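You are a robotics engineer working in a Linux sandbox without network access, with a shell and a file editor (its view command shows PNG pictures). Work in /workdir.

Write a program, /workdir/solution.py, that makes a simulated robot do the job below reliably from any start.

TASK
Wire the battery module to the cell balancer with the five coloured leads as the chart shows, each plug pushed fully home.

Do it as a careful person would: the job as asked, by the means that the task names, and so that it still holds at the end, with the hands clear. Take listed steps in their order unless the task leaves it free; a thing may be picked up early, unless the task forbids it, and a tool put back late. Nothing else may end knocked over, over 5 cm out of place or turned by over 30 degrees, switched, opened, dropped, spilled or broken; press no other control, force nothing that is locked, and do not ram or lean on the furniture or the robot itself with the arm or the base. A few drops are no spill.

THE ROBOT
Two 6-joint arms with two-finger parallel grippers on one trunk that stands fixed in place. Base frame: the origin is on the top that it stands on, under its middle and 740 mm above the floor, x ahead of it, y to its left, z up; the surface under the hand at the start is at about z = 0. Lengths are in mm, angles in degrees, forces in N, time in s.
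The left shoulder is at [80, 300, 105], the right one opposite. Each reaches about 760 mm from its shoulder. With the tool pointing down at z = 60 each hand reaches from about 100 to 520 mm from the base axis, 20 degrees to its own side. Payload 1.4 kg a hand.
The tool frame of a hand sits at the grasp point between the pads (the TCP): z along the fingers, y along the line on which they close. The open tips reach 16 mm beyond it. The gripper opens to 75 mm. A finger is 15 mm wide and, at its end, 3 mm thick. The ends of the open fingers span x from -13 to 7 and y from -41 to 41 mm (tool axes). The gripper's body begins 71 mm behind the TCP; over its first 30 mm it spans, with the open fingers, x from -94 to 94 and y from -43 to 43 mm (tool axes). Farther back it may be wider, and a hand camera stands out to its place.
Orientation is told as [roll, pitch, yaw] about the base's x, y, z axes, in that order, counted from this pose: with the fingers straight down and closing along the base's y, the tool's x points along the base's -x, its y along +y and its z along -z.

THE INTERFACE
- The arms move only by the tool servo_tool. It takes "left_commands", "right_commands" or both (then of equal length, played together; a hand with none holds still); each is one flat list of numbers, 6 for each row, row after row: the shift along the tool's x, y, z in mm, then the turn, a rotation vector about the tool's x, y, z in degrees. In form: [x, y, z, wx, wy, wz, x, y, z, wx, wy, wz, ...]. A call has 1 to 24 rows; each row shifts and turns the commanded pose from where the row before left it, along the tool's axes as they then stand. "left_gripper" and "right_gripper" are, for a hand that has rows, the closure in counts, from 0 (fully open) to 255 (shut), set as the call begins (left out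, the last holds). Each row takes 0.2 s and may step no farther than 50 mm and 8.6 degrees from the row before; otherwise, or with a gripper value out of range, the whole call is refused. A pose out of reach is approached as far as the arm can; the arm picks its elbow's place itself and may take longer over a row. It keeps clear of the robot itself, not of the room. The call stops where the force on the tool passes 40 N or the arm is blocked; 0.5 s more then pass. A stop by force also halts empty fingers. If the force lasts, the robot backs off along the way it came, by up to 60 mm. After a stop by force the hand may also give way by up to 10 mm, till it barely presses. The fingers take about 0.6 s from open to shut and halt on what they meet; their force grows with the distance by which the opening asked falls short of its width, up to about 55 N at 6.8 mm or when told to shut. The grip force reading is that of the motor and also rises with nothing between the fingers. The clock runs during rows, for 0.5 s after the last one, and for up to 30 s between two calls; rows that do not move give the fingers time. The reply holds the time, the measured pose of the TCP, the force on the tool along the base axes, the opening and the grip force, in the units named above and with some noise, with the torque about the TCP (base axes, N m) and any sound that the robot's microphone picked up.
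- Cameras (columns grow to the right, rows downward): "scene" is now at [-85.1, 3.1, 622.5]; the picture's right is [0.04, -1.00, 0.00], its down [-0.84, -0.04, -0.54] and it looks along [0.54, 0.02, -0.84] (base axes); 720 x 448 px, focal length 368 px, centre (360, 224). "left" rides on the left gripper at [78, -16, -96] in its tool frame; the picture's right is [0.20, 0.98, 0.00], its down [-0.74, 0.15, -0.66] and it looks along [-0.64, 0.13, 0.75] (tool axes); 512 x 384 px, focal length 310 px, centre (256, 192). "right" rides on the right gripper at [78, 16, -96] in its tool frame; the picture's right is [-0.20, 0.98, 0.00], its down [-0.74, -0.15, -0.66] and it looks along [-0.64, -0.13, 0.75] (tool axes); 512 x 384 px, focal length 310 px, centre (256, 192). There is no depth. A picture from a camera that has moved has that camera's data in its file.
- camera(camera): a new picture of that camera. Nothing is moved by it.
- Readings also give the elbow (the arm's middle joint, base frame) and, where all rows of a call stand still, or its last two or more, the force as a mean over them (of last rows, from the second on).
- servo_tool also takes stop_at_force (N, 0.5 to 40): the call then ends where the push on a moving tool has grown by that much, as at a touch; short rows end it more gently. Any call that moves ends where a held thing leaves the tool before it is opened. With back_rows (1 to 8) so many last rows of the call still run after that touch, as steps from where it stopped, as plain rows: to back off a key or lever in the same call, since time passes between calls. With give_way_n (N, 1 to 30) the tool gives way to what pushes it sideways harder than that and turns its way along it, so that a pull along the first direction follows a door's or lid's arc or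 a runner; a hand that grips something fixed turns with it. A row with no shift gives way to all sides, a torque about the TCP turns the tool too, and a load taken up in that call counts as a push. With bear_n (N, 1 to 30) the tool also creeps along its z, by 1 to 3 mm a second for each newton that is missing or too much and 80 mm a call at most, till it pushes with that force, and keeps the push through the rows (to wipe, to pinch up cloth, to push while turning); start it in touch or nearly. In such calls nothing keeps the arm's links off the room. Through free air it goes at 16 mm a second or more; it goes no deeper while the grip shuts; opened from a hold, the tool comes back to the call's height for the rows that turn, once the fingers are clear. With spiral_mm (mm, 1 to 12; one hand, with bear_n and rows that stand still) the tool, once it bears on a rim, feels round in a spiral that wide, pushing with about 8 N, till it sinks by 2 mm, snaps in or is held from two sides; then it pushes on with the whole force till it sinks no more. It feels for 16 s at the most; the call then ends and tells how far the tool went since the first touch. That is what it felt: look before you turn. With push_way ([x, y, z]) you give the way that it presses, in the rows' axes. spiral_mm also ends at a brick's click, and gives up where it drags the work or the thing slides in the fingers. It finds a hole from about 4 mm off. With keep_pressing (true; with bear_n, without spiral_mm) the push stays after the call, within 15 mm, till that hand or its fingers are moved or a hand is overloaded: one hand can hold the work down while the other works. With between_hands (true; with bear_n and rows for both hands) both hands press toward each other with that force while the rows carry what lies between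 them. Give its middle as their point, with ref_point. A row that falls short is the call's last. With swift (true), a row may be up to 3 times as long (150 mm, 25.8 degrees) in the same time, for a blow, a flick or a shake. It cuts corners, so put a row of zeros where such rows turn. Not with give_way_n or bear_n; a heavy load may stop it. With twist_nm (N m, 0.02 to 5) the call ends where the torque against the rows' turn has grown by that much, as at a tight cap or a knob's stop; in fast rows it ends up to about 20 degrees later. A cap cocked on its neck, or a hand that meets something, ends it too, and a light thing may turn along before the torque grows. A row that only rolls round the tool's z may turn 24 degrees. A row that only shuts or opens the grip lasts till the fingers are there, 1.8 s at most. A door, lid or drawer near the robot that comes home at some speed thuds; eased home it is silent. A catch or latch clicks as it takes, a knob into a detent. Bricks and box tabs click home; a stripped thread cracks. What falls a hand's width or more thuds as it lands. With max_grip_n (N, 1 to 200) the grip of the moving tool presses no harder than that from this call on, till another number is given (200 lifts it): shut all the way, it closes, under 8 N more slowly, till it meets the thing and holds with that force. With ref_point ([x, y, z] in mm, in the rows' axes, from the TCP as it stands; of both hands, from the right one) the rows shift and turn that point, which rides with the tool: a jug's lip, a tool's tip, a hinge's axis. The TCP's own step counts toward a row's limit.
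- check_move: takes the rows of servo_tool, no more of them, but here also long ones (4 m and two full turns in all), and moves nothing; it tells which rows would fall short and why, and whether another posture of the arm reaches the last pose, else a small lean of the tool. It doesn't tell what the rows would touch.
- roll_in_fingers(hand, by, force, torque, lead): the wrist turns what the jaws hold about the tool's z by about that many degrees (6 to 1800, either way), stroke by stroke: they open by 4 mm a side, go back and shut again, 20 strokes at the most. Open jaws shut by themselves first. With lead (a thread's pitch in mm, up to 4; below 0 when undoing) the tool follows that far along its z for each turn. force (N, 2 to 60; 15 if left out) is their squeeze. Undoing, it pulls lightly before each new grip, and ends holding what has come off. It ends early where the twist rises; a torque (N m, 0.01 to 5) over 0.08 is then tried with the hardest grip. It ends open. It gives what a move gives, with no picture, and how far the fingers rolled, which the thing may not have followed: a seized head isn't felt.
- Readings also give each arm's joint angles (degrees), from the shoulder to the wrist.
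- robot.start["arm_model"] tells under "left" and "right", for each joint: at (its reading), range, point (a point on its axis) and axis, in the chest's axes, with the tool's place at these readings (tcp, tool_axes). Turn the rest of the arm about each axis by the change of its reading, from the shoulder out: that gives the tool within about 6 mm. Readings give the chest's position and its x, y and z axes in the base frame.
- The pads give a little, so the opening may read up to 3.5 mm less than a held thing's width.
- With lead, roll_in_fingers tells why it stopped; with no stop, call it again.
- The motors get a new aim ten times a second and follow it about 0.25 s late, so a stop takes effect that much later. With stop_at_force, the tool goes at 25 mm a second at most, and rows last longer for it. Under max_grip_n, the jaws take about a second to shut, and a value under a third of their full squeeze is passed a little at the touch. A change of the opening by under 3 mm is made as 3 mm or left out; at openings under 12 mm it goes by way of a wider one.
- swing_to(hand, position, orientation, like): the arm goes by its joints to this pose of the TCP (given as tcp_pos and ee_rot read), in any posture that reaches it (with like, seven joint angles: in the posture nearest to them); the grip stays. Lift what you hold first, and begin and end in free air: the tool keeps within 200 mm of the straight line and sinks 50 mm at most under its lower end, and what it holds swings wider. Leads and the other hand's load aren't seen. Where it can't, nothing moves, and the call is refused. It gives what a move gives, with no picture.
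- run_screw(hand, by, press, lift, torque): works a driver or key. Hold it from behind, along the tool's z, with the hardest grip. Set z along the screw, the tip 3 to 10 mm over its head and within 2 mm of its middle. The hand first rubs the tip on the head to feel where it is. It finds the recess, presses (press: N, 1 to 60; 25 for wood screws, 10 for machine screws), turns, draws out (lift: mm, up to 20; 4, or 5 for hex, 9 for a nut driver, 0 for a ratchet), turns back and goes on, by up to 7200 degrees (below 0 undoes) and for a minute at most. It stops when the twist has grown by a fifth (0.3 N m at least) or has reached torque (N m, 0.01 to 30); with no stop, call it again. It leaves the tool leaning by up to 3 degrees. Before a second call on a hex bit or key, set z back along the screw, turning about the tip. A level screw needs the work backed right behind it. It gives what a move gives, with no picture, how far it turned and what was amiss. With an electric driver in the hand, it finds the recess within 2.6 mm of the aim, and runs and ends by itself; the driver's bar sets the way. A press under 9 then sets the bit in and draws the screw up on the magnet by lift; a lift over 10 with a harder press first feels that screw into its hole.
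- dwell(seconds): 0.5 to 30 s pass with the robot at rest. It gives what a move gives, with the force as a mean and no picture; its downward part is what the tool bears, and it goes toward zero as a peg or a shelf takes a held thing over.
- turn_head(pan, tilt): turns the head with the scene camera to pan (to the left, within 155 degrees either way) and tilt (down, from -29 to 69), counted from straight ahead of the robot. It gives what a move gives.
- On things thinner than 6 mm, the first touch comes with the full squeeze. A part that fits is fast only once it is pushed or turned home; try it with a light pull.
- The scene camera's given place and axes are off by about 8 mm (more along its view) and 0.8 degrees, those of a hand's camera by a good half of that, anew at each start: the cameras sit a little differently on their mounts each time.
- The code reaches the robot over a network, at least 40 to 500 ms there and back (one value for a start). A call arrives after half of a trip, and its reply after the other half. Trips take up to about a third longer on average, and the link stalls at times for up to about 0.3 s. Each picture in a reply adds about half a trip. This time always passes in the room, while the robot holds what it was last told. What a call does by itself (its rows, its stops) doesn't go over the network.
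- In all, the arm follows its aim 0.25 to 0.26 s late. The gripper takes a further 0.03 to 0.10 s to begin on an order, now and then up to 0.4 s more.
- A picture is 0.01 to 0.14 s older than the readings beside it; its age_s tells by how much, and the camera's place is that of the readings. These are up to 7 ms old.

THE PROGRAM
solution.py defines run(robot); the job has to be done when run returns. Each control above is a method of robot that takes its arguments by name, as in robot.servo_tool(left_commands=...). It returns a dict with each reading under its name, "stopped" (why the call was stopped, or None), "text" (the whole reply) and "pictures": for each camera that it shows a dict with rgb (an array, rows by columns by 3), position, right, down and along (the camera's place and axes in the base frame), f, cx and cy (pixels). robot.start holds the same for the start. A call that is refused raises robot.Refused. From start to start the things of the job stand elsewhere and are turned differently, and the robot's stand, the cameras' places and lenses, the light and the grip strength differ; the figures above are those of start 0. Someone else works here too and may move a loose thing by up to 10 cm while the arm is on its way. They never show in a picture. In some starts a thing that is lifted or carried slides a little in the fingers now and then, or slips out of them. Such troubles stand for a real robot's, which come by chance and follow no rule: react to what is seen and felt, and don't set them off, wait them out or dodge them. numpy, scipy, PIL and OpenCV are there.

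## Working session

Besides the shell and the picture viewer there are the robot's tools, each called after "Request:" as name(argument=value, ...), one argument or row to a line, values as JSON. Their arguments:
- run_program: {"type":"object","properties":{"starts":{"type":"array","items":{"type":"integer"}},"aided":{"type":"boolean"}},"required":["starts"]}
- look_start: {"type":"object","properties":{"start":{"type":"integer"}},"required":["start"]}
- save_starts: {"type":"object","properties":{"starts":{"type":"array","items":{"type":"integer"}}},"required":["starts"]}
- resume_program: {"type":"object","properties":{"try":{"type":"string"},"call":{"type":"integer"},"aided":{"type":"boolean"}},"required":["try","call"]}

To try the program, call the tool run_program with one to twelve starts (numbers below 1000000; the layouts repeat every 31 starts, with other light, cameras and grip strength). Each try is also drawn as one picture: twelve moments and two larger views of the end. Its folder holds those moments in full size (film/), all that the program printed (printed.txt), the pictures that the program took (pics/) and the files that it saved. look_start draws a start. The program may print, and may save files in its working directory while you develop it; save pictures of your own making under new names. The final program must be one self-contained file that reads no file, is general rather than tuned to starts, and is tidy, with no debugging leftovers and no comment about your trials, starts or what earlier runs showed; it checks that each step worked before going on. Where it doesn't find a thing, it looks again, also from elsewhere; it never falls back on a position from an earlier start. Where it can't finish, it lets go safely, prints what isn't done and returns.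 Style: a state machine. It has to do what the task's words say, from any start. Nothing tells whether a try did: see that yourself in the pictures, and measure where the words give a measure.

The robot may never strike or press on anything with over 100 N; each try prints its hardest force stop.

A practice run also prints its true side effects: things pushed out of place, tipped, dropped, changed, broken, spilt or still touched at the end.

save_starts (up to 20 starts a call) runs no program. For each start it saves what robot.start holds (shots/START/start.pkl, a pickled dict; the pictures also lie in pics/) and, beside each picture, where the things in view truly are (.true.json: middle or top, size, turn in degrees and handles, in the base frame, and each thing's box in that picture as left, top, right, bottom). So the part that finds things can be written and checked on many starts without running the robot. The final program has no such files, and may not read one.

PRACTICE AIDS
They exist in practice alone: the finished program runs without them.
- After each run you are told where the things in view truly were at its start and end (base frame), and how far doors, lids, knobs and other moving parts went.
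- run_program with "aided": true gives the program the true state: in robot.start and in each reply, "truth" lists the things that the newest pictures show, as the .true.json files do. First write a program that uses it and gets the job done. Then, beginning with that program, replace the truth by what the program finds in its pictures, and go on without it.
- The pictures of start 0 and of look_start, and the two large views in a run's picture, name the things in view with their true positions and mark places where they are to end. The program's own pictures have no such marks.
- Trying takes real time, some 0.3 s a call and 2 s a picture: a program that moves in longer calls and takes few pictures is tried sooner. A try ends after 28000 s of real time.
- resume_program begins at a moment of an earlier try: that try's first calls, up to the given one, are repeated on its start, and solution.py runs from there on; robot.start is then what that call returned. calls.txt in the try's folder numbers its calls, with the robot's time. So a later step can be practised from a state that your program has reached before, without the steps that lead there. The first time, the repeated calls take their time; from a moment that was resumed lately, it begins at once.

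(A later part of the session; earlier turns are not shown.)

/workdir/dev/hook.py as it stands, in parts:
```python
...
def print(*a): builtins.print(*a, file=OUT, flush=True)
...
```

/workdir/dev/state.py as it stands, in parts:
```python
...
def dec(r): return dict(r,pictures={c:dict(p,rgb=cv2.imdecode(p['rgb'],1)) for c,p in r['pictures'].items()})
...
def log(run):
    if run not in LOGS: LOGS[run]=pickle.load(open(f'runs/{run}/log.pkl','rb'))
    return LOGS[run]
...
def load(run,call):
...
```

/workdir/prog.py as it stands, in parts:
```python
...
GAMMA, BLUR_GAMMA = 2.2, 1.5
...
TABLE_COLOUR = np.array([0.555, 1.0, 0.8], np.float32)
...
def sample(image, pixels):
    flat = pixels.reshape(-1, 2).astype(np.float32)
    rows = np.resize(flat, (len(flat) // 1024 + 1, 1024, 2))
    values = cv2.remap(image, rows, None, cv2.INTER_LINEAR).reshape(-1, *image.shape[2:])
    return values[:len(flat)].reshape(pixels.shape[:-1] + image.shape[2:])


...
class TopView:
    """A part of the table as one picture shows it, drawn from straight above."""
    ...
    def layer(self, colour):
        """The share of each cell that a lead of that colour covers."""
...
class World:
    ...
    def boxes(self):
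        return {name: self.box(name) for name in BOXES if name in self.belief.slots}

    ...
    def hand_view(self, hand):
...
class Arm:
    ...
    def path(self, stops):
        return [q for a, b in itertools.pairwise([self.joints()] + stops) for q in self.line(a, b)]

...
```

```bash
cd /workdir && cat src/c_world.py; cat dev/hook.py; cat dev/build.sh; cat dev/sum.sh; cat dev/seg.sh; cat dev/state.py; cat dev/film.py; cat dev/task.py; cat dev/ed.py; ls runs 2>/dev/null | tail; ls
```

```text
class World:
    """What is known about the cameras, the true places of the hands, the boxes and the plug at hand."""
    # Spreads of a plug's pose about its grip place: when first seen and by how much it may have moved, on the table and in the hand.
    LYING, NUDGED = (8, 6, 0.6, 0, 0.03, 0.15), (3, 3, 0, 0, 0, 0.1)
    HELD, CREEPING, SLIPPED = (1.2, 0.15, 0.8, 0, 0.025, 0.005), (0.3, 0, 0.2, 0, 0.008, 0.001), (4, 0, 2.5, 0, 0.2, 0)
    IN_SOCKET = (4, 0.3, 0.3, 0, 0.02, 0.02)
    BOX_SHOVED, GEAR_PLAY = (6, 6, 0.05), radians([0.2, 0, 0, 0, 0, 0])

    def __init__(self, robot):
        self.robot, self.belief = robot, Belief()
        self.chains = {hand: Chain(robot.start, hand) for hand in HANDS}
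        self.readings = robot.start
        self.mounts = {hand: inv(self.read_pose(hand)) @ self.given_pose(robot.start["pictures"][hand]) for hand in HANDS}
        self.last_seen_from = {hand: self.joints(hand) for hand in HANDS}
        self.belief.reset("scene eye", [7, 7, 12] + [0.014] * 3)
        for hand in HANDS:
            self.belief.reset(hand + " joints", radians([1.5, 1.2, 1.2, 2, 2, 2]))
            self.belief.reset(hand + " eye", [4, 4, 5] + [0.007] * 3)
        self.seated = {name: set() for name in BOXES}
        self.plug_colour, self.plug_base, self.holder = None, np.eye(4), None

    @staticmethod
    def given_pose(picture):
        axes = np.transpose([picture[key] for key in ("right", "down", "along")])
        return pose(picture["position"], Rotation.from_matrix(axes).as_matrix())

    def read_pose(self, hand):
        attitude = Rotation.from_euler("xyz", self.readings[hand + "_ee_rot"], degrees=True).as_matrix()
        return pose(self.readings[hand + "_tcp_pos"], attitude @ tool_attitude(0))

    def joints(self, hand, tool=None):
        rough = radians(self.readings[hand + "_joint angles"])[Chain.JOINTS]
        fine = self.chains[hand].solve(self.read_pose(hand) if tool is None else tool, rough, -0.1)
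        return rough if fine is None else fine

    def tool(self, hand, q=None):
        """The true pose of a tool at these joint readings, or at the present ones."""
        return self.chains[hand].forward((self.joints(hand) if q is None else q) + self.belief[hand + " joints"])

    def width(self, hand):
        return self.readings[hand + "_width"]

    def box(self, name):
        return upright(*self.belief[name])

    def boxes(self):
        return {name: self.box(name) for name in BOXES if name in self.belief.slots}

    def socket(self, name, row):
        return self.box(name) @ socket_in_box(row)

    def plug(self):
        """The plug at hand: in the base frame while it lies, in the tool frame while it is held."""
        return self.plug_base @ pose(GRIP_PLACE * X) @ nudge(self.belief["plug"]) @ pose(-GRIP_PLACE * X)

    def expect_plug(self, colour, frame, spread, holder=None):
        self.plug_colour, self.plug_base, self.holder = colour, frame, holder
        self.belief.reset("plug", spread)

    def scene_view(self, picture=None):
        picture = picture or self.robot.camera(camera="scene")["pictures"]["scene"]
        given, belief = self.given_pose(picture), self.belief
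        belief.reset("sway", [1.5] * 3 + [0.002] * 3)
        view = View(picture, ["scene eye", "sway"], lambda: given @ nudge(belief["scene eye"] + belief["sway"]))
        for hand in HANDS:
            self.cover_arm(view, hand)
        self.cover_fixtures(view)
        return view

    def cover_arm(self, view, hand):
        q = self.joints(hand) + self.belief[hand + " joints"]
        tool, points, _ = self.chains[hand].links(q)
        corners = grid(*[(-42, 42)] * 3)
        for a, b in itertools.pairwise(points):
            view.cover(np.vstack([a + corners, b + corners]))
        view.cover(hand_points(hand, self.width(hand)), tool)

    def hand_view(self, hand):
        picture = self.robot.camera(camera=hand)["pictures"][hand]
        belief, mount = self.belief, self.mounts[hand]
        q = self.joints(hand, self.given_pose(picture) @ inv(mount))
        belief.loosen(hand + " joints", 0.006 * np.sqrt(np.abs(q - self.last_seen_from[hand]) + 0.01) + self.GEAR_PLAY)
        self.last_seen_from[hand] = q
        belief.reset("sway", [0.15] * 3 + [0.0007] * 3)

        def tool():
            return self.tool(hand, q)

        view = View(picture, [hand + " joints", hand + " eye", "sway"],
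                    lambda: tool() @ mount @ nudge(belief[hand + " eye"] + belief["sway"]), tool)
        for side in (-1, 1):
            points = finger_points(self.width(hand), side)
            view.cover(points[:5].reshape(-1, 3), tool())
            view.cover(points[4:].reshape(-1, 3), tool())
        view.cover(shell_points(*BODY) - 11 * Z, tool())
        self.cover_arm(view, HANDS[1 - HANDS.index(hand)])
        self.cover_fixtures(view)
        if self.holder == hand:
            self.fit_held_plug(view)
            view.cover(plug_points(), tool() @ self.plug(), 1)
        return view

    def fit_fingers(self, hand):
        """Find how a camera sits on its mount from the open fingers in its picture."""
        view, fingers = self.hand_view(hand), finger_outline(self.width(hand))
        return Fit(self.belief, view, fingers, view.tool, []).run(0.55)

    def seated_plugs(self):
        return [self.socket(name, row) for name, rows in self.seated.items() for row in rows]

    def cover_fixtures(self, view):
        for plate, place in PLATES:
            view.cover(grid(*np.transpose(box_bounds(plate))), upright(*place, 0), 6)
        view.free_of_fixtures = view.free.copy()
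        for frame in self.seated_plugs():
            view.cover(plug_points(0), frame, 1)

    def insist(self, fit, block, spread):
        """Fit a thing where it is believed to be; failing that, allow that it has moved, if the picture is clear about it."""
        if fit(0.5):
            return True
        cov = self.belief.cov.copy()
        self.belief.loosen(block, spread)
        if fit(0.62):
            return True
        self.belief.cov = cov
        return False

    def fit_box(self, view, name, least_hits=0.45):
        """Whether the face of a box could be fitted; None if too little of it is in sight."""
        frame, eye = self.box(name), view.camera()[:3, 3]
        outline = face_outline(BOXES[name], set(ROWS) - self.seated[name])
        visible = view.shows(outline.points, frame) & (apply(inv(frame), eye)[0] < -0.3 * norm(eye - frame[:3, 3]))
        for other, place in self.boxes().items():
            if other != name:
                visible &= ~hidden_by_box(BOXES[other], place, eye, apply(frame, outline.points), 1)
        if visible.sum() < 50:
            return None
        return Fit(self.belief, view, selected(outline, visible), lambda: self.box(name), [name]).run(least_hits)

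    def find_box(self, view, name):
        """Follow a box where it is believed to be, else search the whole picture for it."""
        if name in self.belief.slots and self.fit_box(view, name):
            return True
        place = search_box(view, BOXES[name])
        if place is None:
            return False
        self.belief.reset(name, (8, 8, 0.06), place)
        return self.fit_box(view, name)

    def fit_plug(self, view, frame, wanted, least_hits):
        """Fit the plug at hand. Gloss and blur change how thick it looks, so its girth is fitted too."""
        belief = self.belief
        belief.reset("girth", [0.04])
        outline = plug_outline(self.plug_colour, apply(inv(frame()), view.camera()[:3, 3]))
        return Fit(belief, view, selected(outline, wanted(outline)), lambda: frame() * (1 + belief["girth"] * np.array([0, 1, 1, 0])),
                   ["plug", "girth"]).run(least_hits)

    def fit_loose_plug(self, view, least_hits=0.5):
        return self.fit_plug(view, self.plug, lambda outline: view.shows(outline.points, self.plug()), least_hits)

    def fit_held_plug(self, view):
        def frame():
            return view.tool() @ self.plug()

        def clear_of_fingers(outline):
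            return np.abs(view.trace(outline, frame())[1][:, 1]) > 0.6

        self.belief.loosen("plug", self.CREEPING)
        return self.insist(lambda least_hits: self.fit_plug(view, frame, clear_of_fingers, least_hits + 0.1), "plug", self.SLIPPED)

    def plug_gap(self, view, colour, socket):
        """How far a plug stands out of its socket; None if it can't be made out there."""
        view = copy.copy(view)
        view.free = view.free_of_fixtures
        for guess in (0, 7, 14):
            self.expect_plug(colour, socket @ pose(-guess * X), self.IN_SOCKET)
            if self.fit_loose_plug(view, 0.6):
                return -(inv(socket) @ self.plug())[0, 3]
        return None




# ================= dev hook =================
import builtins, pickle, time, traceback, os
np.set_printoptions(suppress=True, linewidth=200, precision=1)
OUT = open(os.environ.get('OUTF', 'out.txt'), 'w')
def print(*a): builtins.print(*a, file=OUT, flush=True)
class Rec:
    def __init__(s, robot):
        s.r, s.start, s.Refused, s.log, s.truth = robot, robot.start, robot.Refused, [('start', {}, robot.start)], robot.start.get('truth')
        s.module, s.old = None, []
        if 'RESUME' in globals():
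            def dec(r): return dict(r, pictures={c: dict(p, rgb=cv2.imdecode(p['rgb'], 1)) for c, p in r['pictures'].items()})
            s.old = [(n, k, dec(r)) for n, k, r in pickle.load(open(f'/workdir/runs/{RESUME[0]}/log.pkl', 'rb'))[:RESUME[1] + 1]]
            s.start = s.old[0][2]; s.log = [s.old[0]]; s.truth = s.start.get('truth')
    def __getattr__(s, name):
        def call(**k):
            i = len(s.log); assert i >= len(s.old) or s.old[i][0] == name, f'diverged at {i}'
            r = s.old[i][2] if i < len(s.old) else getattr(s.r, name)(**k); s.log.append((name, k, r)); s.truth = r.get('truth') or s.truth
            for t in s.truth or []:
                if 'module' in t['name']:
                    m = (*t['centre'][:2], t['yaw'])
                    if s.module and m != s.module: print('      !! module moved', s.module, m) if norm(np.subtract(m, s.module)) > 2.5 else None
                    s.module = m
            if r.get('stopped'): print('      !! stop', r['stopped'][:110])
            if 'out of reach' in r['text']: print('      !!', [l for l in r['text'].splitlines() if 'out of reach' in l][0][40:200])
            if r.get('heard'): print('      heard', r['heard'])
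            return r
        return call
    def save(s):
        out = []
        for n, k, r in s.log:
            r = dict(r); r['pictures'] = {c: dict(p, rgb=cv2.imencode('.png', np.asarray(p['rgb']))[1]) for c, p in (r.get('pictures') or {}).items()}
            out.append((n, k, r))
        pickle.dump(out, open('log.pkl', 'wb')); pickle.dump(REC, open('rec.pkl', 'wb'))
JOB = None; REC = []; STATE = ['']; BAL = []
def brief(F): return f"({F[0,3]:.0f} {F[1,3]:.0f} {F[2,3]:.0f} h{np.degrees(heading_of(F)):.0f})"
def true_box(name):
    if name == 'module':
        m = JOB.robot.module
        return m and upright(m[0], m[1], radians(m[2] + 90)) @ pose(-67.5 * X)
    if not BAL:
        b = JOB.world.belief['balancer']
        BAL.append(upright(min((419.5, 369.5), key=lambda v: abs(v - b[0])), round((b[1] + 38) / 50) * 50 - 38, 0) if abs(b[2]) < .2 else JOB.world.box('balancer'))
    return BAL[0]
def true_plug(colour, near):
    T = [t for t in (JOB.robot.truth or []) if t['name'] == colour + ' banana plug']
    if not T: return None
    t = min(T, key=lambda t: norm(np.array(t['centre']) - near[:3, 3]))
    return upright(*t['centre'][:2], radians(t['yaw'] + 90), t['centre'][2]) @ pose(rotation=turn(radians(90 - t['tilt']) * Y)) @ pose((9.5, 0, 0))
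def note(kind, **more):
    j = JOB; w = j.world
    if not isinstance(j.task, (Plugging, Pressing)): return ''
    F = j.arm.tool() @ w.plug() if w.holder else w.plug()
    S = j.socket(); bel = inv(S) @ F; G = true_plug(j.task.colour, F); B = true_box(j.task.box) if G is not None else None
    tru = None if B is None else inv(B @ socket_in_box(j.planner.rows[j.task.colour])) @ G
    REC.append(dict(kind=kind, state=STATE[0], call=len(j.robot.log) - 1, hand=j.task.hand, colour=j.task.colour, box=j.task.box, lean=j.task.lean, q=j.arm.joints(), aim=j.arm.aim.copy(),
                    way=j.arm.way.copy(), off=w.belief[j.task.hand + ' joints'].copy(), plug=w.plug(), bel=bel, tru=tru, held=bool(w.holder), **more))
    tip = apply(bel, PIN * X)
    if tru is None: return f"tip {tip}"
    if not w.holder: return f"err {(inv(tru) @ bel)[:3, 3]} {np.degrees(heading_of(inv(tru) @ bel)):.1f}"
    return f"tip {tip} true {apply(tru, PIN * X)} p{np.degrees(-tru[2, 0]):.0f} h{np.degrees(heading_of(tru)):.0f}"
def wrap(cls, name, after):
    f = getattr(cls, name)
    def g(s, *a, **k):
        r = f(s, *a, **k); after(s, r, *a, **k); return r
    g.__name__ = name; setattr(cls, name, g)
def state(name):
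    f = getattr(Job, name)
    def g(s):
        print(f"[{len(s.robot.log)-1}] t={s.world.readings['time']} {name}"); STATE[0] = name
        r = f(s)
        if name == 'survey' and s.task:
            t = s.task; print('  == TASK', type(t).__name__[:5], t.colour, f'cover {s.planner.cover_now(t.colour, t.place):.1f}', brief(t.place), t.hand, *((t.box, 'lean', round(np.degrees(t.lean))) if not isinstance(t, Drawing) else ('DRAW to', brief(t.goal))), 'cost', round(t.cost))
        if name in ('approach', 'grasp', 'carry', 'push_home'): print('    ', note(name), 'w', s.arm.width(), s.world.belief['plug'][:3], np.degrees(s.world.belief['plug'][4:]))
        if name == 'calibrate_hands': true_box('balancer'); print('    ', *[brief(b) for b in s.world.boxes().values()], *[np.degrees(s.world.belief[h + ' joints']) for h in HANDS], *[s.world.belief[h + ' eye'][:3] for h in HANDS])
        return r
    g.__name__ = name; setattr(Job, name, g)
for n in 'clear_view study_bench calibrate_hands survey approach grasp lift shed carry enter push_home let_go recover set_down inspect draw_clear withdraw regrip give_up'.split():
    if hasattr(Job, n): state(n)
FITS = []
_fit = Fit.run
def fit_run(s, least):
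    F0 = inv(s.view.camera()) @ s.frame(); r = _fit(s, least); d = inv(F0) @ inv(s.view.camera()) @ s.frame()
    what = [n for n, sl in s.belief.slots.items() if sl[0] in s.slots and n not in s.view.blocks] or ['fingers']
    print(f"      fit[{len(JOB.robot.log)-1}] {what[0]} n={len(s.outline.points)} hits={s.hits:.2f} {'ok' if r else 'REJ'} d={d[:3,3]} {np.degrees(turn_of(d[:3,:3]))}")
    if os.environ.get('FITS'): FITS.append((len(JOB.robot.log) - 1, what[0], s.view.project(s.outline.points, s.frame()), r, s.view))
    return r
Fit.run = fit_run
MOVES = []
def after_follow(s, r, path, closure=None, free=True):
    e = s.tool()[:3, 3] - s.tool(path[-1])[:3, 3]
    print(f"      move n={len(path)} at {s.tool()[:3,3]} err {e}", note('move', goal=path[-1], free=free) if STATE[0] == 'enter' else '')
wrap(Arm, 'follow', after_follow)
wrap(Job, 'push', lambda s, r, d, f, *a: print(f"      push {f} {note('push', force=f)} F {s.world.readings[s.task.hand+'_contact_force']} bend {np.degrees(s.arm.aim-s.arm.joints())[3:5]}"))
wrap(Job, 'look_at_socket', lambda s, r: print('      looked', note('look')))
wrap(Arm, 'creep', lambda s, r, p, *T: print('      creep err', apply(s.tool(), p) - apply(T[-1], p), note('creep') if STATE[0] == 'enter' else ''))
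wrap(World, 'fit_loose_plug', lambda s, r, v, *a: print('      lying', note('lying')))
wrap(Job, 'feel_hole', lambda s, r, a: print('    feel', a, r, note('feel', result=r)))
wrap(Job, 'gaps_in', lambda s, r, b: print('gaps:', b, ' '.join(f'{c[:3]}{np.array(g)}' for c, g in r.items())))
wrap(Planner, 'hidden_end', lambda s, r, c, *a: print('  == HIDDEN', c, r and brief(r.place)))
wrap(TopView, 'plugs', lambda s, r, c: print('      plugs', c, ' '.join(f"{x.merit:.2f}{brief(x.frame)}" for x in r)))
def run(robot):
    global JOB
    rec = Rec(robot); JOB = Job(rec); t0 = time.process_time()
    if 'LIMIT' in globals(): LIMIT(JOB)
    try: JOB.run()
    except Exception: print(traceback.format_exc())
    finally:
        print('END t', JOB.world.readings['time'], 'cpu', round(time.process_time() - t0), 'setbacks', JOB.setbacks)
        builtins.print('seated', sum(map(len, JOB.world.seated.values())), 'setbacks', JOB.setbacks)
        if not os.environ.get('OUTF'): rec.save()
#!/bin/sh
cd /workdir; cat src/*.py > prog.py
if [ "$1" = final ]; then cp prog.py solution.py; else cat prog.py dev/hook.py > solution.py; echo "def LIMIT(j): j.MOST_SETBACKS = ${1:-8}" >> solution.py; fi
#!/bin/sh
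# short account of runs: tasks, setbacks, stops
for d in runs/$1*; do echo "##### $d"; grep -E "== TASK|^[a-z_]+: |!!|Not done|All ten|END|Traceback|Error" $d/out.txt | cut -c1-${2:-150}; done
#!/bin/sh
# seg.sh RUN FROM TO : log between two call numbers, shortened
awk -v a=$2 -v b=$3 '/^\[/{n=substr($1,2)+0} n>=a&&n<b' runs/$1/out.txt | sed -E 's/ +/ /g; s/\[ /[/g'
# load(run, call): present code's World/Planner in the state that the run's own program had just before that call
import sys,pickle,os,glob,importlib.util; sys.path.insert(0,'.'); os.environ['OUTF']='tmp/replay.txt'
import numpy as np, cv2, prog
from prog import *
np.set_printoptions(suppress=True,precision=1,linewidth=200)
def brief(F): return f"({F[0,3]:.0f} {F[1,3]:.0f} h{np.degrees(heading_of(F)):.0f})"
def dec(r): return dict(r,pictures={c:dict(p,rgb=cv2.imdecode(p['rgb'],1)) for c,p in r['pictures'].items()})
LOGS={}
def log(run):
    if run not in LOGS: LOGS[run]=pickle.load(open(f'runs/{run}/log.pkl','rb'))
    return LOGS[run]
def states(run):
    f=f'tmp/state_{run}.pkl'; L=log(run)
    if not os.path.exists(f):
        spec=importlib.util.spec_from_file_location('S',f'runs/{run}/solution.py'); S=importlib.util.module_from_spec(spec); spec.loader.exec_module(S); out={}
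        class End(BaseException): pass
        class Play:
            class Refused(Exception): pass
            def __init__(s): s.start=dec(L[0][2]); s.i=0
            def __getattr__(s,name):
                def g(**k):
                    s.i+=1
                    if s.i>=len(L) or L[s.i][0]!=name: raise End
                    if name=='camera':
                        w=S.JOB.world; out[s.i]=pickle.dumps((w.belief.slots,w.belief.mean,w.belief.cov,w.seated,w.last_seen_from,{k:v for k,v in w.readings.items() if k!='pictures'},w.plug_colour,w.plug_base,w.holder))
                    return dec(L[s.i][2])
                return g
        try: S.run(Play())
        except End: pass
        pickle.dump(out,open(f,'wb'))
    return pickle.load(open(f,'rb'))
def load(run,call):
    L=log(run)
    class R:
        start=dec(L[0][2])
        def camera(s,camera): return dec(L[call][2])
    j=Job(R()); w=j.world
    w.belief.slots,w.belief.mean,w.belief.cov,w.seated,w.last_seen_from,w.readings,w.plug_colour,w.plug_base,w.holder=pickle.loads(states(run)[call])
    j.planner=Planner(w,j.arms,dict(black=0,white=1,yellow=2,blue=3,red=4))
    return j
def scene_calls(run): return [i for i,(n,k,r) in enumerate(log(run)) if n=='camera' and k['camera']=='scene']
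def truth(run,call,colour): return [(t['centre'],t['yaw']+90) for t in log(run)[call][2].get('truth',[]) if t['name']==colour+' banana plug']
# film.py RUN [FROM TO]: the head pictures at each survey, cropped to the work, with the task chosen -> tmp/a.png
import sys,pickle,glob,re; import numpy as np, cv2
d=glob.glob(f'runs/{sys.argv[1]}*')[0]; L=pickle.load(open(d+'/log.pkl','rb')); a,b=(map(int,sys.argv[2:4]) if len(sys.argv)>2 else (0,9999)); items=[]
for l in open(d+'/out.txt'):
    m=re.match(r'\[(\d+)\] t=\S+ (\w+)',l)
    if m and m[2]=='survey': items.append([int(m[1])+1,''])
    if '== TASK' in l: w=l.split(); items[-1][1]=' '.join([w[2][:4],w[3],w[10][0]]+([w[11][:3],w[13]] if w[2]!='Drawi' else []))
out=[]
for i,t in items:
    if not a<=i<=b or i>=len(L) or 'scene' not in L[i][2]['pictures']: continue
    p=L[i][2]['pictures']['scene']; im=cv2.imdecode(p['rgb'],1)[...,::-1]; im=(255*(im/255.)**.85).astype(np.uint8)
    R=np.array([p['right'],p['down'],p['along']]); g=np.stack(np.meshgrid(np.linspace(430,-430,430),np.linspace(540,100,220),[0]),-1)[:,:,0][...,[1,0,2]]
    c=(g-p['position'])@R.T; uv=(c[...,:2]/c[...,2:]*p['f']+(p['cx'],p['cy'])).astype(np.float32); im=cv2.remap(im,uv,None,cv2.INTER_CUBIC)
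    cv2.putText(im,f'{i} {t}',(3,213),0,.5,(255,255,0),1,cv2.LINE_AA); out.append(im)
cols=4 if len(out)>6 else min(3,len(out)); out+=[0*out[0]]*(-len(out)%cols); cv2.imwrite('tmp/a.png',np.vstack([np.hstack(out[i:i+cols]) for i in range(0,len(out),cols)]))
# task.py RUN:CALL ... : what the present planner would do in recorded states (first view only); draws tmp/a.png
import sys,time; sys.path.insert(0,'dev')
from state import *
out=[]
for a in sys.argv[1:]:
    run,call=a.split(':'); call=int(call)
    j=load(run,call); w=j.world; P=j.planner
    first=j.views_of_table; j.views_of_table=lambda: itertools.islice(first(),1)
    t0=time.time(); plugs=j.loose_plugs(); t1=time.time(); t=next(filter(None,P.tasks(plugs)),None); t2=time.time()
    print(a,' '.join(p.colour[:3]+('' if p.seen else '?')+brief(p.place) for p in plugs))
    print('   ->',t and (type(t).__name__,t.colour,brief(t.place),t.hand,round(t.cost),*((t.box,round(np.degrees(t.lean))) if isinstance(t,Plugging) else (brief(t.goal),[np.degrees(turn_of(g[:3,:3]@tool_attitude(0).T)).round() for g in t.grips]))),f'{t1-t0:.1f}+{t2-t1:.1f}s')
    im=cv2.imdecode(log(run)[call][2]['pictures']['scene']['rgb'],1)[...,::-1]; k=2; im=cv2.resize(im,None,fx=k,fy=k,interpolation=cv2.INTER_CUBIC); V=j.top.view
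    px=lambda F,p=(0,0,0): tuple(int(v) for v in V.project(np.array(p,float),F)*k+.5)
    for p in plugs:
        if not p.seen or isinstance(t,Drawing) and t.colour==p.colour:
            for s,F in j.top.follow_cable(p.colour,boot_of(p.place)): cv2.circle(im,px(F),2,(255,0,255),-1)
        cv2.circle(im,px(p.place),3,(255,255,0) if p.seen else (0,128,255),-1)
    if t: cv2.arrowedLine(im,px(t.place),px(t.goal if isinstance(t,Drawing) else P.socket(t.colour,t.box)),(0,255,255),1,cv2.LINE_AA,0,.1)
    im=im[180:560,370:1100].copy(); cv2.putText(im,a,(3,16),0,.55,(255,255,0),1,cv2.LINE_AA); out.append(cv2.resize(im,(620,323),interpolation=cv2.INTER_AREA))
cols=2 if len(out)<5 else 3; out+=[0*out[0]]*(-len(out)%cols); cv2.imwrite('tmp/a.png',np.vstack([np.hstack(out[i:i+cols]) for i in range(0,len(out),cols)]))
def sub(p,*pairs):
    s=open(p).read()
    for a,b in pairs:
        assert a in s,(p,a); s=s.replace(a,b)
    open(p,'w').write(s)
def between(p,a,b,new):
    s=open(p).read(); i=s.index(a); j=s.index(b,i); open(p,'w').write(s[:i]+new+s[j:])
A,B,C,D,J=('src/'+n+'.py' for n in ('a_geometry','b_sight','c_world','d_motion','e_job'))
016_start12
016_start2
016_start6
016_start9
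017_start2
018_start9
019_start12
019_start2
019_start6
019_start9
dev
pics
prog.py
runs
shots
solution.py
src
start0
tmp
tools_m.py
```

```bash
cd /workdir && sh dev/sum.sh 019 130
```

```text
##### runs/019_start12
  == TASK Plugg red cover 0.0 (350 -6 6 h7) left module lean -15 cost 10
  == TASK Plugg white cover 0.0 (356 -123 6 h-30) right balancer lean -30 cost 10
  == TASK Plugg red cover 0.3 (403 -39 6 h38) right balancer lean 42 cost 64
enter: the pin didn't find the hole
  == TASK Plugg red cover 0.3 (304 42 6 h90) right balancer lean -15 cost 164
enter: the plug has slipped in the fingers
  == TASK Plugg black cover 0.0 (354 50 6 h0) left balancer lean 0 cost 1
  == TASK Plugg black cover 0.0 (367 123 6 h38) left module lean 30 cost 7
  == TASK Plugg white cover 0.0 (322 -184 6 h-45) right module lean 0 cost -4
  == TASK Drawi red cover 1.9 (270 43 6 h158) right DRAW to (239 -39 6 h31) cost 278
  == TASK Plugg red cover 0.0 (257 -11 6 h68) right balancer lean 30 cost 229
  == TASK Plugg yellow cover 0.0 (400 208 6 h0) left module lean 15 cost -4
  == TASK Plugg yellow cover 0.0 (404 280 6 h45) left balancer lean 0 cost -7
  == TASK Plugg blue cover 0.0 (369 -253 6 h38) right balancer lean 42 cost 47
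  == TASK Plugg blue cover 0.0 (416 -312 6 h-15) right module lean -30 cost 8
gaps: module bla[-0.3 -0.1] red[-0.  -0.1] whi[-0.2 -0.1] yel[-0.3 -0.1] blu[-0.5 -0.4]
gaps: balancer bla[-0.2 -0.2 -0.1] red[0.4 0.3 0.3] whi[0.1 0.1 0.1] yel[0.1 0.4 0. ] blu[ 0.1 -0.  -0.1]
All ten plugs are home.
END t 869.7 cpu 52 setbacks 3
##### runs/019_start2
  == TASK Drawi blue cover 0.0 (338 -256 6 h-20) right DRAW to (278 -333 6 h-30) cost 45
draw_clear: the fingers don't have the lead
  == TASK Drawi blue cover 0.0 (384 -282 6 h-25) right DRAW to (309 -355 6 h-30) cost 46
draw_clear: the fingers don't have the lead
  == TASK Drawi blue cover 0.0 (312 -266 6 h13) right DRAW to (266 -378 6 h0) cost 57
  == TASK Plugg red cover 0.0 (328 -34 6 h15) left module lean -15 cost 14
  == TASK Plugg red cover 0.0 (361 -123 6 h-23) right balancer lean 42 cost 59
  == TASK Drawi white cover 0.0 (254 -203 6 h-6) right DRAW to (209 -226 6 h-30) cost 95
  == TASK Plugg black cover 0.0 (386 82 6 h-7) left module lean 15 cost 3
      !! stop stopped in row 6 (left hand): the held thing left the tool; the commanded pose is now the measured one
lift: the arm was stopped
  == TASK Plugg black cover 0.0 (386 78 6 h-7) right module lean 0 cost 308
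  == TASK Plugg black cover 0.0 (376 12 6 h-7) left balancer lean 0 cost 5
  == TASK Plugg white cover 1.0 (361 -159 6 h-23) right balancer lean -30 cost 12
carry: the plug has slipped in the fingers
  == TASK Plugg white cover 1.0 (344 -176 6 h-15) right balancer lean -30 cost 12
enter: the plug has slipped in the fingers
  == TASK Plugg blue cover 0.0 (420 -336 6 h0) right balancer lean 42 cost 50
  == TASK Drawi white cover 0.3 (150 -167 6 h177) right DRAW to (194 -96 6 h-30) cost 25
draw_clear: there is no clear way
  == TASK Drawi white cover 0.3 (166 -168 6 h173) right DRAW to (181 -87 6 h-30) cost 88
  == TASK Drawi white cover 0.0 (242 -248 6 h-17) right DRAW to (211 -344 6 h30) cost 21
      !! ar as the arm can: row 1 (row 1: the arm would meet the robot's body; short by 12.0 mm and 6.0 degrees)
draw_clear: the arm was stopped
  == TASK Plugg blue cover 0.0 (406 -379 6 h-30) right module lean -30 cost 1
  == TASK Plugg yellow cover 0.0 (370 199 6 h-30) left module lean 0 cost -11
  == TASK Plugg yellow cover 0.0 (403 257 6 h53) left balancer lean -15 cost 7
  == TASK Drawi white cover 0.0 (266 -276 6 h-7) right DRAW to (238 -230 6 h-30) cost -34
  == TASK Drawi white cover 0.0 (248 -230 6 h7) right DRAW to (236 -148 6 h-0) cost -11
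  == TASK Drawi white cover 0.0 (220 -160 6 h36) right DRAW to (219 -80 6 h30) cost -18
  == TASK Drawi white cover 0.0 (91 -112 6 h65) right DRAW to (219 -14 6 h30) cost 0
draw_clear: there is no clear way
Not done: white lead to the module, white lead to the balancer
END t 1103.9 cpu 102 setbacks 14
##### runs/019_start6
  == TASK Plugg red cover 0.0 (310 28 6 h7) right module lean 0 cost 2
  == TASK Plugg white cover 0.0 (340 -116 6 h0) left balancer lean 0 cost 11
  == TASK Plugg red cover 0.0 (328 -56 6 h-15) left balancer lean -15 cost 24
  == TASK Drawi white cover 0.2 (278 -173 6 h-16) right DRAW to (211 -185 6 h-31) cost 246
  == TASK Plugg black cover 0.0 (332 128 6 h-15) right module lean 0 cost 14
  == TASK Plugg black cover 0.0 (311 53 6 h-38) left balancer lean 0 cost 1
  == TASK Plugg white cover 0.0 (271 -235 6 h-52) right module lean 0 cost -6
  == TASK Plugg yellow cover 0.0 (471 269 6 h23) left module lean 30 cost 4
  == TASK Plugg yellow cover 0.0 (403 305 6 h38) left balancer lean 0 cost -8
  == TASK Drawi blue cover 0.6 (342 -226 6 h7) right DRAW to (279 -327 6 h-32) cost 325
draw_clear: the fingers don't have the lead
  == TASK Plugg blue cover 0.0 (455 -361 6 h-23) right balancer lean 42 cost 40
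  == TASK Drawi blue cover 0.0 (436 -276 6 h129) right DRAW to (291 -313 6 h-31) cost 424
draw_clear: the fingers don't have the lead
survey: no plug can be taken
survey: no plug can be taken
survey: no plug can be taken
survey: no plug can be taken
survey: no plug can be taken
survey: no plug can be taken
survey: no plug can be taken
survey: no plug can be taken
survey: no plug can be taken
survey: no plug can be taken
survey: no plug can be taken
Not done: blue lead to the module
END t 648.4 cpu 79 setbacks 14
##### runs/019_start9
  == TASK Plugg red cover 0.0 (376 74 6 h-15) right module lean -15 cost 19
  == TASK Plugg white cover 0.0 (321 -13 6 h38) right balancer lean 0 cost -1
approach: the plug isn't where it was seen
  == TASK Plugg white cover 0.0 (321 -11 6 h38) right balancer lean 0 cost 599
approach: the plug isn't where it was seen
  == TASK Drawi white cover 0.0 (292 -33 6 h29) right DRAW to (267 21 6 h30) cost 20
  == TASK Plugg red cover 0.0 (390 142 6 h-15) left balancer lean 0 cost -2
  == TASK Plugg black cover 0.0 (303 214 6 h60) right module lean 15 cost 33
  == TASK Plugg white cover 0.0 (287 43 6 h68) right module lean 15 cost 22
approach: the plug isn't where it was seen
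  == TASK Plugg white cover 0.0 (287 45 6 h68) right module lean 15 cost 623
  == TASK Plugg black cover 0.9 (393 69 6 h38) right balancer lean 0 cost 5
grasp: the fingers don't have the barrel
  == TASK Drawi black cover 1.0 (342 42 6 h-3) left DRAW to (239 133 6 h-30) cost 546
draw_clear: the lead is caught
  == TASK Drawi black cover 1.0 (368 39 6 h-20) left DRAW to (313 122 6 h-0) cost 390
  == TASK Plugg black cover 0.6 (367 107 6 h-23) left balancer lean 0 cost -7
enter: the plug has slipped in the fingers
  == TASK Drawi black cover 0.1 (294 218 6 h-180) left DRAW to (233 130 6 h30) cost 109
  == TASK Plugg black cover 0.3 (224 154 6 h135) right balancer lean 0 cost 9
  == TASK Press black cover 0.3 (411 27 40 h-0) left balancer lean 15 cost 70
regrip: the plug can't be made out in its socket
  == TASK Press black cover 0.3 (412 26 40 h-0) right balancer lean -15 cost 70
regrip: the plug can't be made out in its socket
  == TASK Drawi black cover 0.7 (355 127 6 h-94) left DRAW to (262 140 6 h-0) cost 310
draw_clear: the lead is caught
  == TASK Plugg white cover 1.0 (346 -62 6 h-45) right balancer lean 0 cost -3
approach: the plug isn't where it was seen
Not done: black lead to the balancer, white lead to the balancer, yellow lead to the module, yellow lead to the balancer, blue lea
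END t 845.6 cpu 66 setbacks 14
```

```bash
cd /workdir && cat dev/pic.py; grep -n -B8 "approach: the plug isn't" runs/019_start9/out.txt | cut -c1-170 | head -60
```

```text
# pic.py RUN call[:x0,y0,x1,y1] ... : recorded pictures side by side (hand pictures turned upright)
import sys,pickle,glob; sys.path.insert(0,'.'); import numpy as np, cv2
L=pickle.load(open(glob.glob(f'runs/{sys.argv[1]}*')[0]+'/log.pkl','rb')); out=[]
for a in sys.argv[2:]:
    i=int(a.split(':')[0])
    while not L[i][2]['pictures']: i+=1
    c,p=list(L[i][2]['pictures'].items())[0]; im=cv2.imdecode(p['rgb'],1)[...,::-1]; im=(255*(im/255.)**.8).astype(np.uint8)
    if c!='scene': im=im[::-1,::-1]
    if ':' in a: x0,y0,x1,y1=map(int,a.split(':')[1].split(',')); im=im[y0:y1,x0:x1]
    k=min(600/im.shape[1],420/im.shape[0]); im=cv2.resize(im,None,fx=k,fy=k,interpolation=cv2.INTER_CUBIC); im=np.pad(im,((0,420-im.shape[0]),(0,600-im.shape[1]),(0,0)))
    cv2.putText(im,f'{i} {c}',(3,16),0,.55,(255,255,0),1,cv2.LINE_AA); out.append(im)
cols=2 if len(out)<5 else 3; out+=[0*out[0]]*(-len(out)%cols); cv2.imwrite('tmp/a.png',np.vstack([np.hstack(out[i:i+cols]) for i in range(0,len(out),cols)]))
85-      plugs yellow 0.91(312 311 6 h-30) 0.89(350 371 6 h-30)
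86-      plugs blue 0.92(242 -144 6 h-15) 0.90(258 -74 6 h-7)
87-  == TASK Plugg white cover 0.0 (321 -13 6 h38) right balancer lean 0 cost -1
88-[49] t=96.8 approach
89-      move n=20 at [286.9 -43.   74.6] err [ 2.5 -1.4 -0.7] 
90-      fit[51] module n=69 hits=0.97 ok d=[-5.1  4.4 -1.9] [0.1 0.3 0.2]
91-      fit[51] balancer n=146 hits=0.99 ok d=[-0.   0.5 -0.4] [ 0.1 -0.  -0.1]
92-      plugs white 
93:approach: the plug isn't where it was seen
--
104-      plugs yellow 0.91(312 313 6 h-30) 0.89(348 373 6 h-30)
105-      plugs blue 0.90(256 -72 6 h-7) 0.90(242 -144 6 h-15)
106-  == TASK Plugg white cover 0.0 (321 -11 6 h38) right balancer lean 0 cost 599
107-[56] t=115.8 approach
108-      move n=20 at [285.2 -41.1  74.9] err [ 0.7 -1.5 -0.5] 
109-      fit[58] module n=59 hits=0.98 ok d=[ 0.1 -0.1  0. ] [ 0.   0.  -0.1]
110-      fit[58] balancer n=145 hits=0.99 ok d=[ 0.1 -0.2  0.1] [-0.  -0.1 -0. ]
111-      plugs white 
112:approach: the plug isn't where it was seen
--
264-      plugs white 0.79(287 43 6 h68) 0.61(357 -73 6 h38)
265-      plugs yellow 0.90(312 313 6 h-30) 0.88(350 373 6 h-30)
266-      plugs blue 0.91(242 -144 6 h-15) 0.89(256 -74 6 h-15)
267-  == TASK Plugg white cover 0.0 (287 43 6 h68) right module lean 15 cost 22
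268-[147] t=290.2 approach
269-      move n=30 at [271.9  -0.5  75.2] err [ 2.3 -0.7 -0.1] 
270-      fit[150] balancer n=99 hits=0.99 ok d=[-2.7  3.5 -2.2] [-0.2  0.1  0.8]
271-      plugs white 
272:approach: the plug isn't where it was seen
--
703-      plugs white 0.89(346 -62 6 h-45)
704-      plugs yellow 0.94(354 379 6 h-30) 0.94(316 319 6 h-30)
705-      plugs blue 0.92(242 -142 6 h-45) 0.88(328 72 6 h15)
706-  == TASK Plugg white cover 1.0 (346 -62 6 h-45) right balancer lean 0 cost -3
707-[418] t=824.3 approach
708-      move n=19 at [312.5 -31.1  76.4] err [-0.7 -1.8  1.1] 
709-      fit[420] balancer n=137 hits=0.88 ok d=[-0.5 -0.5  0.2] [-0.4 -0.1  0.2]
710-      plugs white 
711:approach: the plug isn't where it was seen
```

```bash
cd /workdir && python3 dev/pic.py 019_start9 51 150 420 48
```

```text
(no output)
```

View /workdir/tmp/a.png

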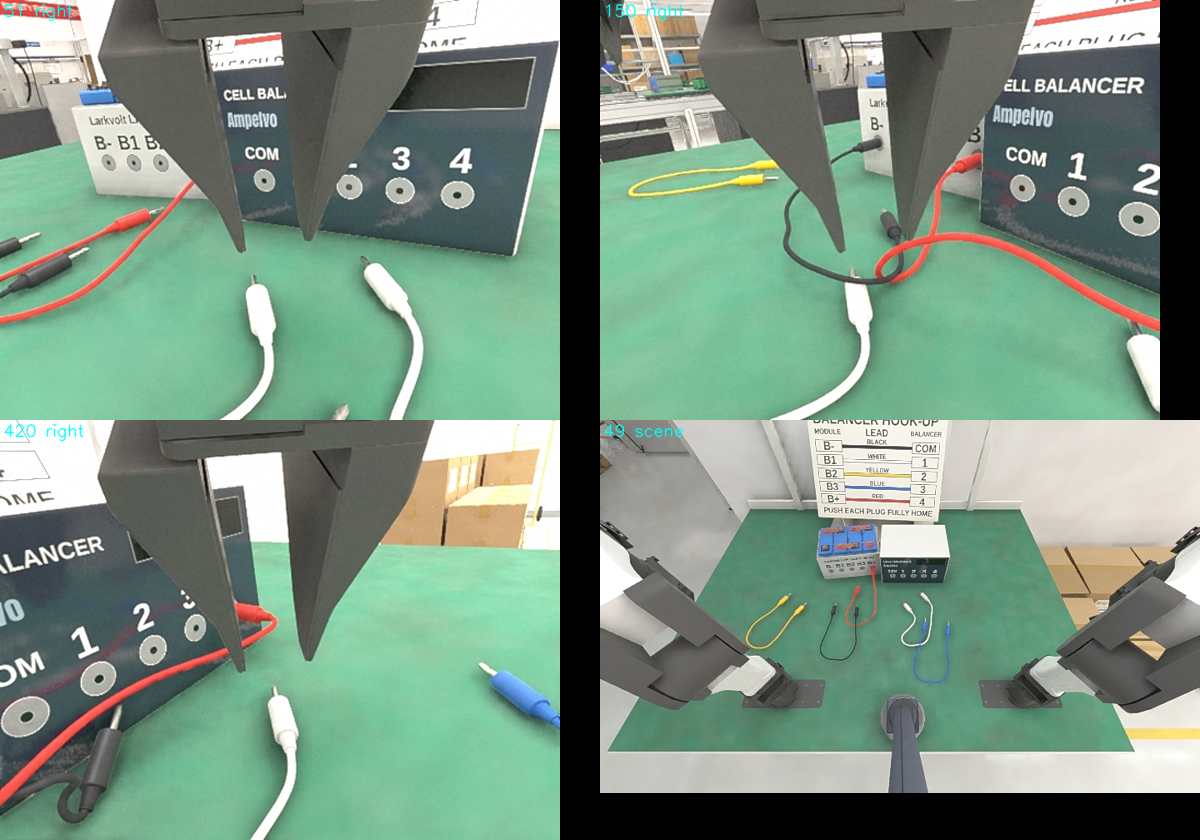

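```bash
cd /workdir && cat > tmp/t3.py <<'E'
import sys; sys.path.insert(0,'dev')
from state import *
for run,call,at in (('019_start9',51,(321,-13)),('019_start9',150,(287,43)),('019_start9',420,(346,-62))):
    j=load(run,call); w=j.world
    v=w.hand_view('right'); at=np.array(at)
    top=TopView(v,w.boxes(),at-110,at+110)
    L=top.layer('white'); r,g,b=(sample(np.ascontiguousarray(v.linear[...,k]),top.pixels) for k in range(3))
    tint=r-g*TABLE_COLOUR[0]**GAMMA+1j*(b-g*TABLE_COLOUR[2]**GAMMA)
    m=(r>0.9*g)&(b>.8*g)&(r>1)&top.seen
    raw=dec(log(run)[call][2])['pictures']['right']['rgb']
    print(call,m.sum(),np.percentile(np.abs(tint[m]),[10,50,90]),np.percentile(np.angle(tint[m]),[10,50,90]).round(2).tolist(),L.max(), np.median(raw[50:100].reshape(-1,3),0))
E
python3 tmp/t3.py
```

```text
seated 4 setbacks 14
51 258 [1.7 1.8 1.8] [0.64, 0.67, 0.67] 0.5604013 [106. 186. 142.]
150 215 [1.7 1.9 2. ] [0.02, 0.66, 0.67] 0.6028723 [100. 174. 132.]
420 158 [1.3 1.7 1.7] [0.48, 0.66, 0.67] 0.5362867 [ 98. 173. 129.]
```

```bash
cd /workdir && grep -n -E "^\[|TASK|^[a-z_]+: " runs/019_start12/out.txt | sed -n 22,62p | cut -c1-110 | awk '{printf "%s | ", $0} END {print ""}'
```

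```text
162:[93] t=143.9 survey | 170:  == TASK Plugg red cover 0.3 (403 -39 6 h38) right balancer lean 42 cost 64 | 171:[94] t=143.9 approach | 179:[96] t=151.7 grasp | 187:[102] t=160.9 lift | 189:[103] t=162.7 shed | 190:[103] t=162.7 carry | 203:[111] t=170.9 enter | 391:enter: the pin didn't find the hole | 392:[214] t=285.4 recover | 393:[215] t=286.3 set_down | 403:[224] t=297.4 withdraw | 406:[228] t=307.4 survey | 414:  == TASK Plugg red cover 0.3 (304 42 6 h90) right balancer lean -15 cost 164 | 415:[229] t=307.4 approach | 422:[232] t=318.4 grasp | 432:[238] t=327.6 lift | 434:[239] t=329.4 shed | 439:[243] t=334.1 carry | 455:[254] t=345.8 enter | 508:enter: the plug has slipped in the fingers | 509:[283] t=378.1 recover | 510:[284] t=379.4 set_down | 519:[292] t=388.7 withdraw | 522:[296] t=399.0 survey | 530:  == TASK Plugg black cover 0.0 (354 50 6 h0) left balancer lean 0 cost 1 | 531:[297] t=399.0 approach | 539:[299] t=406.8 grasp | 547:[305] t=415.8 lift | 549:[306] t=417.5 carry | 557:[310] t=421.1 enter | 600:[336] t=449.4 push_home | 605:[338] t=451.3 let_go | 608:[344] t=463.5 survey | 616:  == TASK Plugg black cover 0.0 (367 123 6 h38) left module lean 30 cost 7 | 617:[345] t=463.5 approach | 624:[347] t=470.6 grasp | 632:[353] t=479.8 lift | 634:[354] t=481.5 carry | 644:[360] t=487.2 enter | 658:[368] t=496.0 push_home | 
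```

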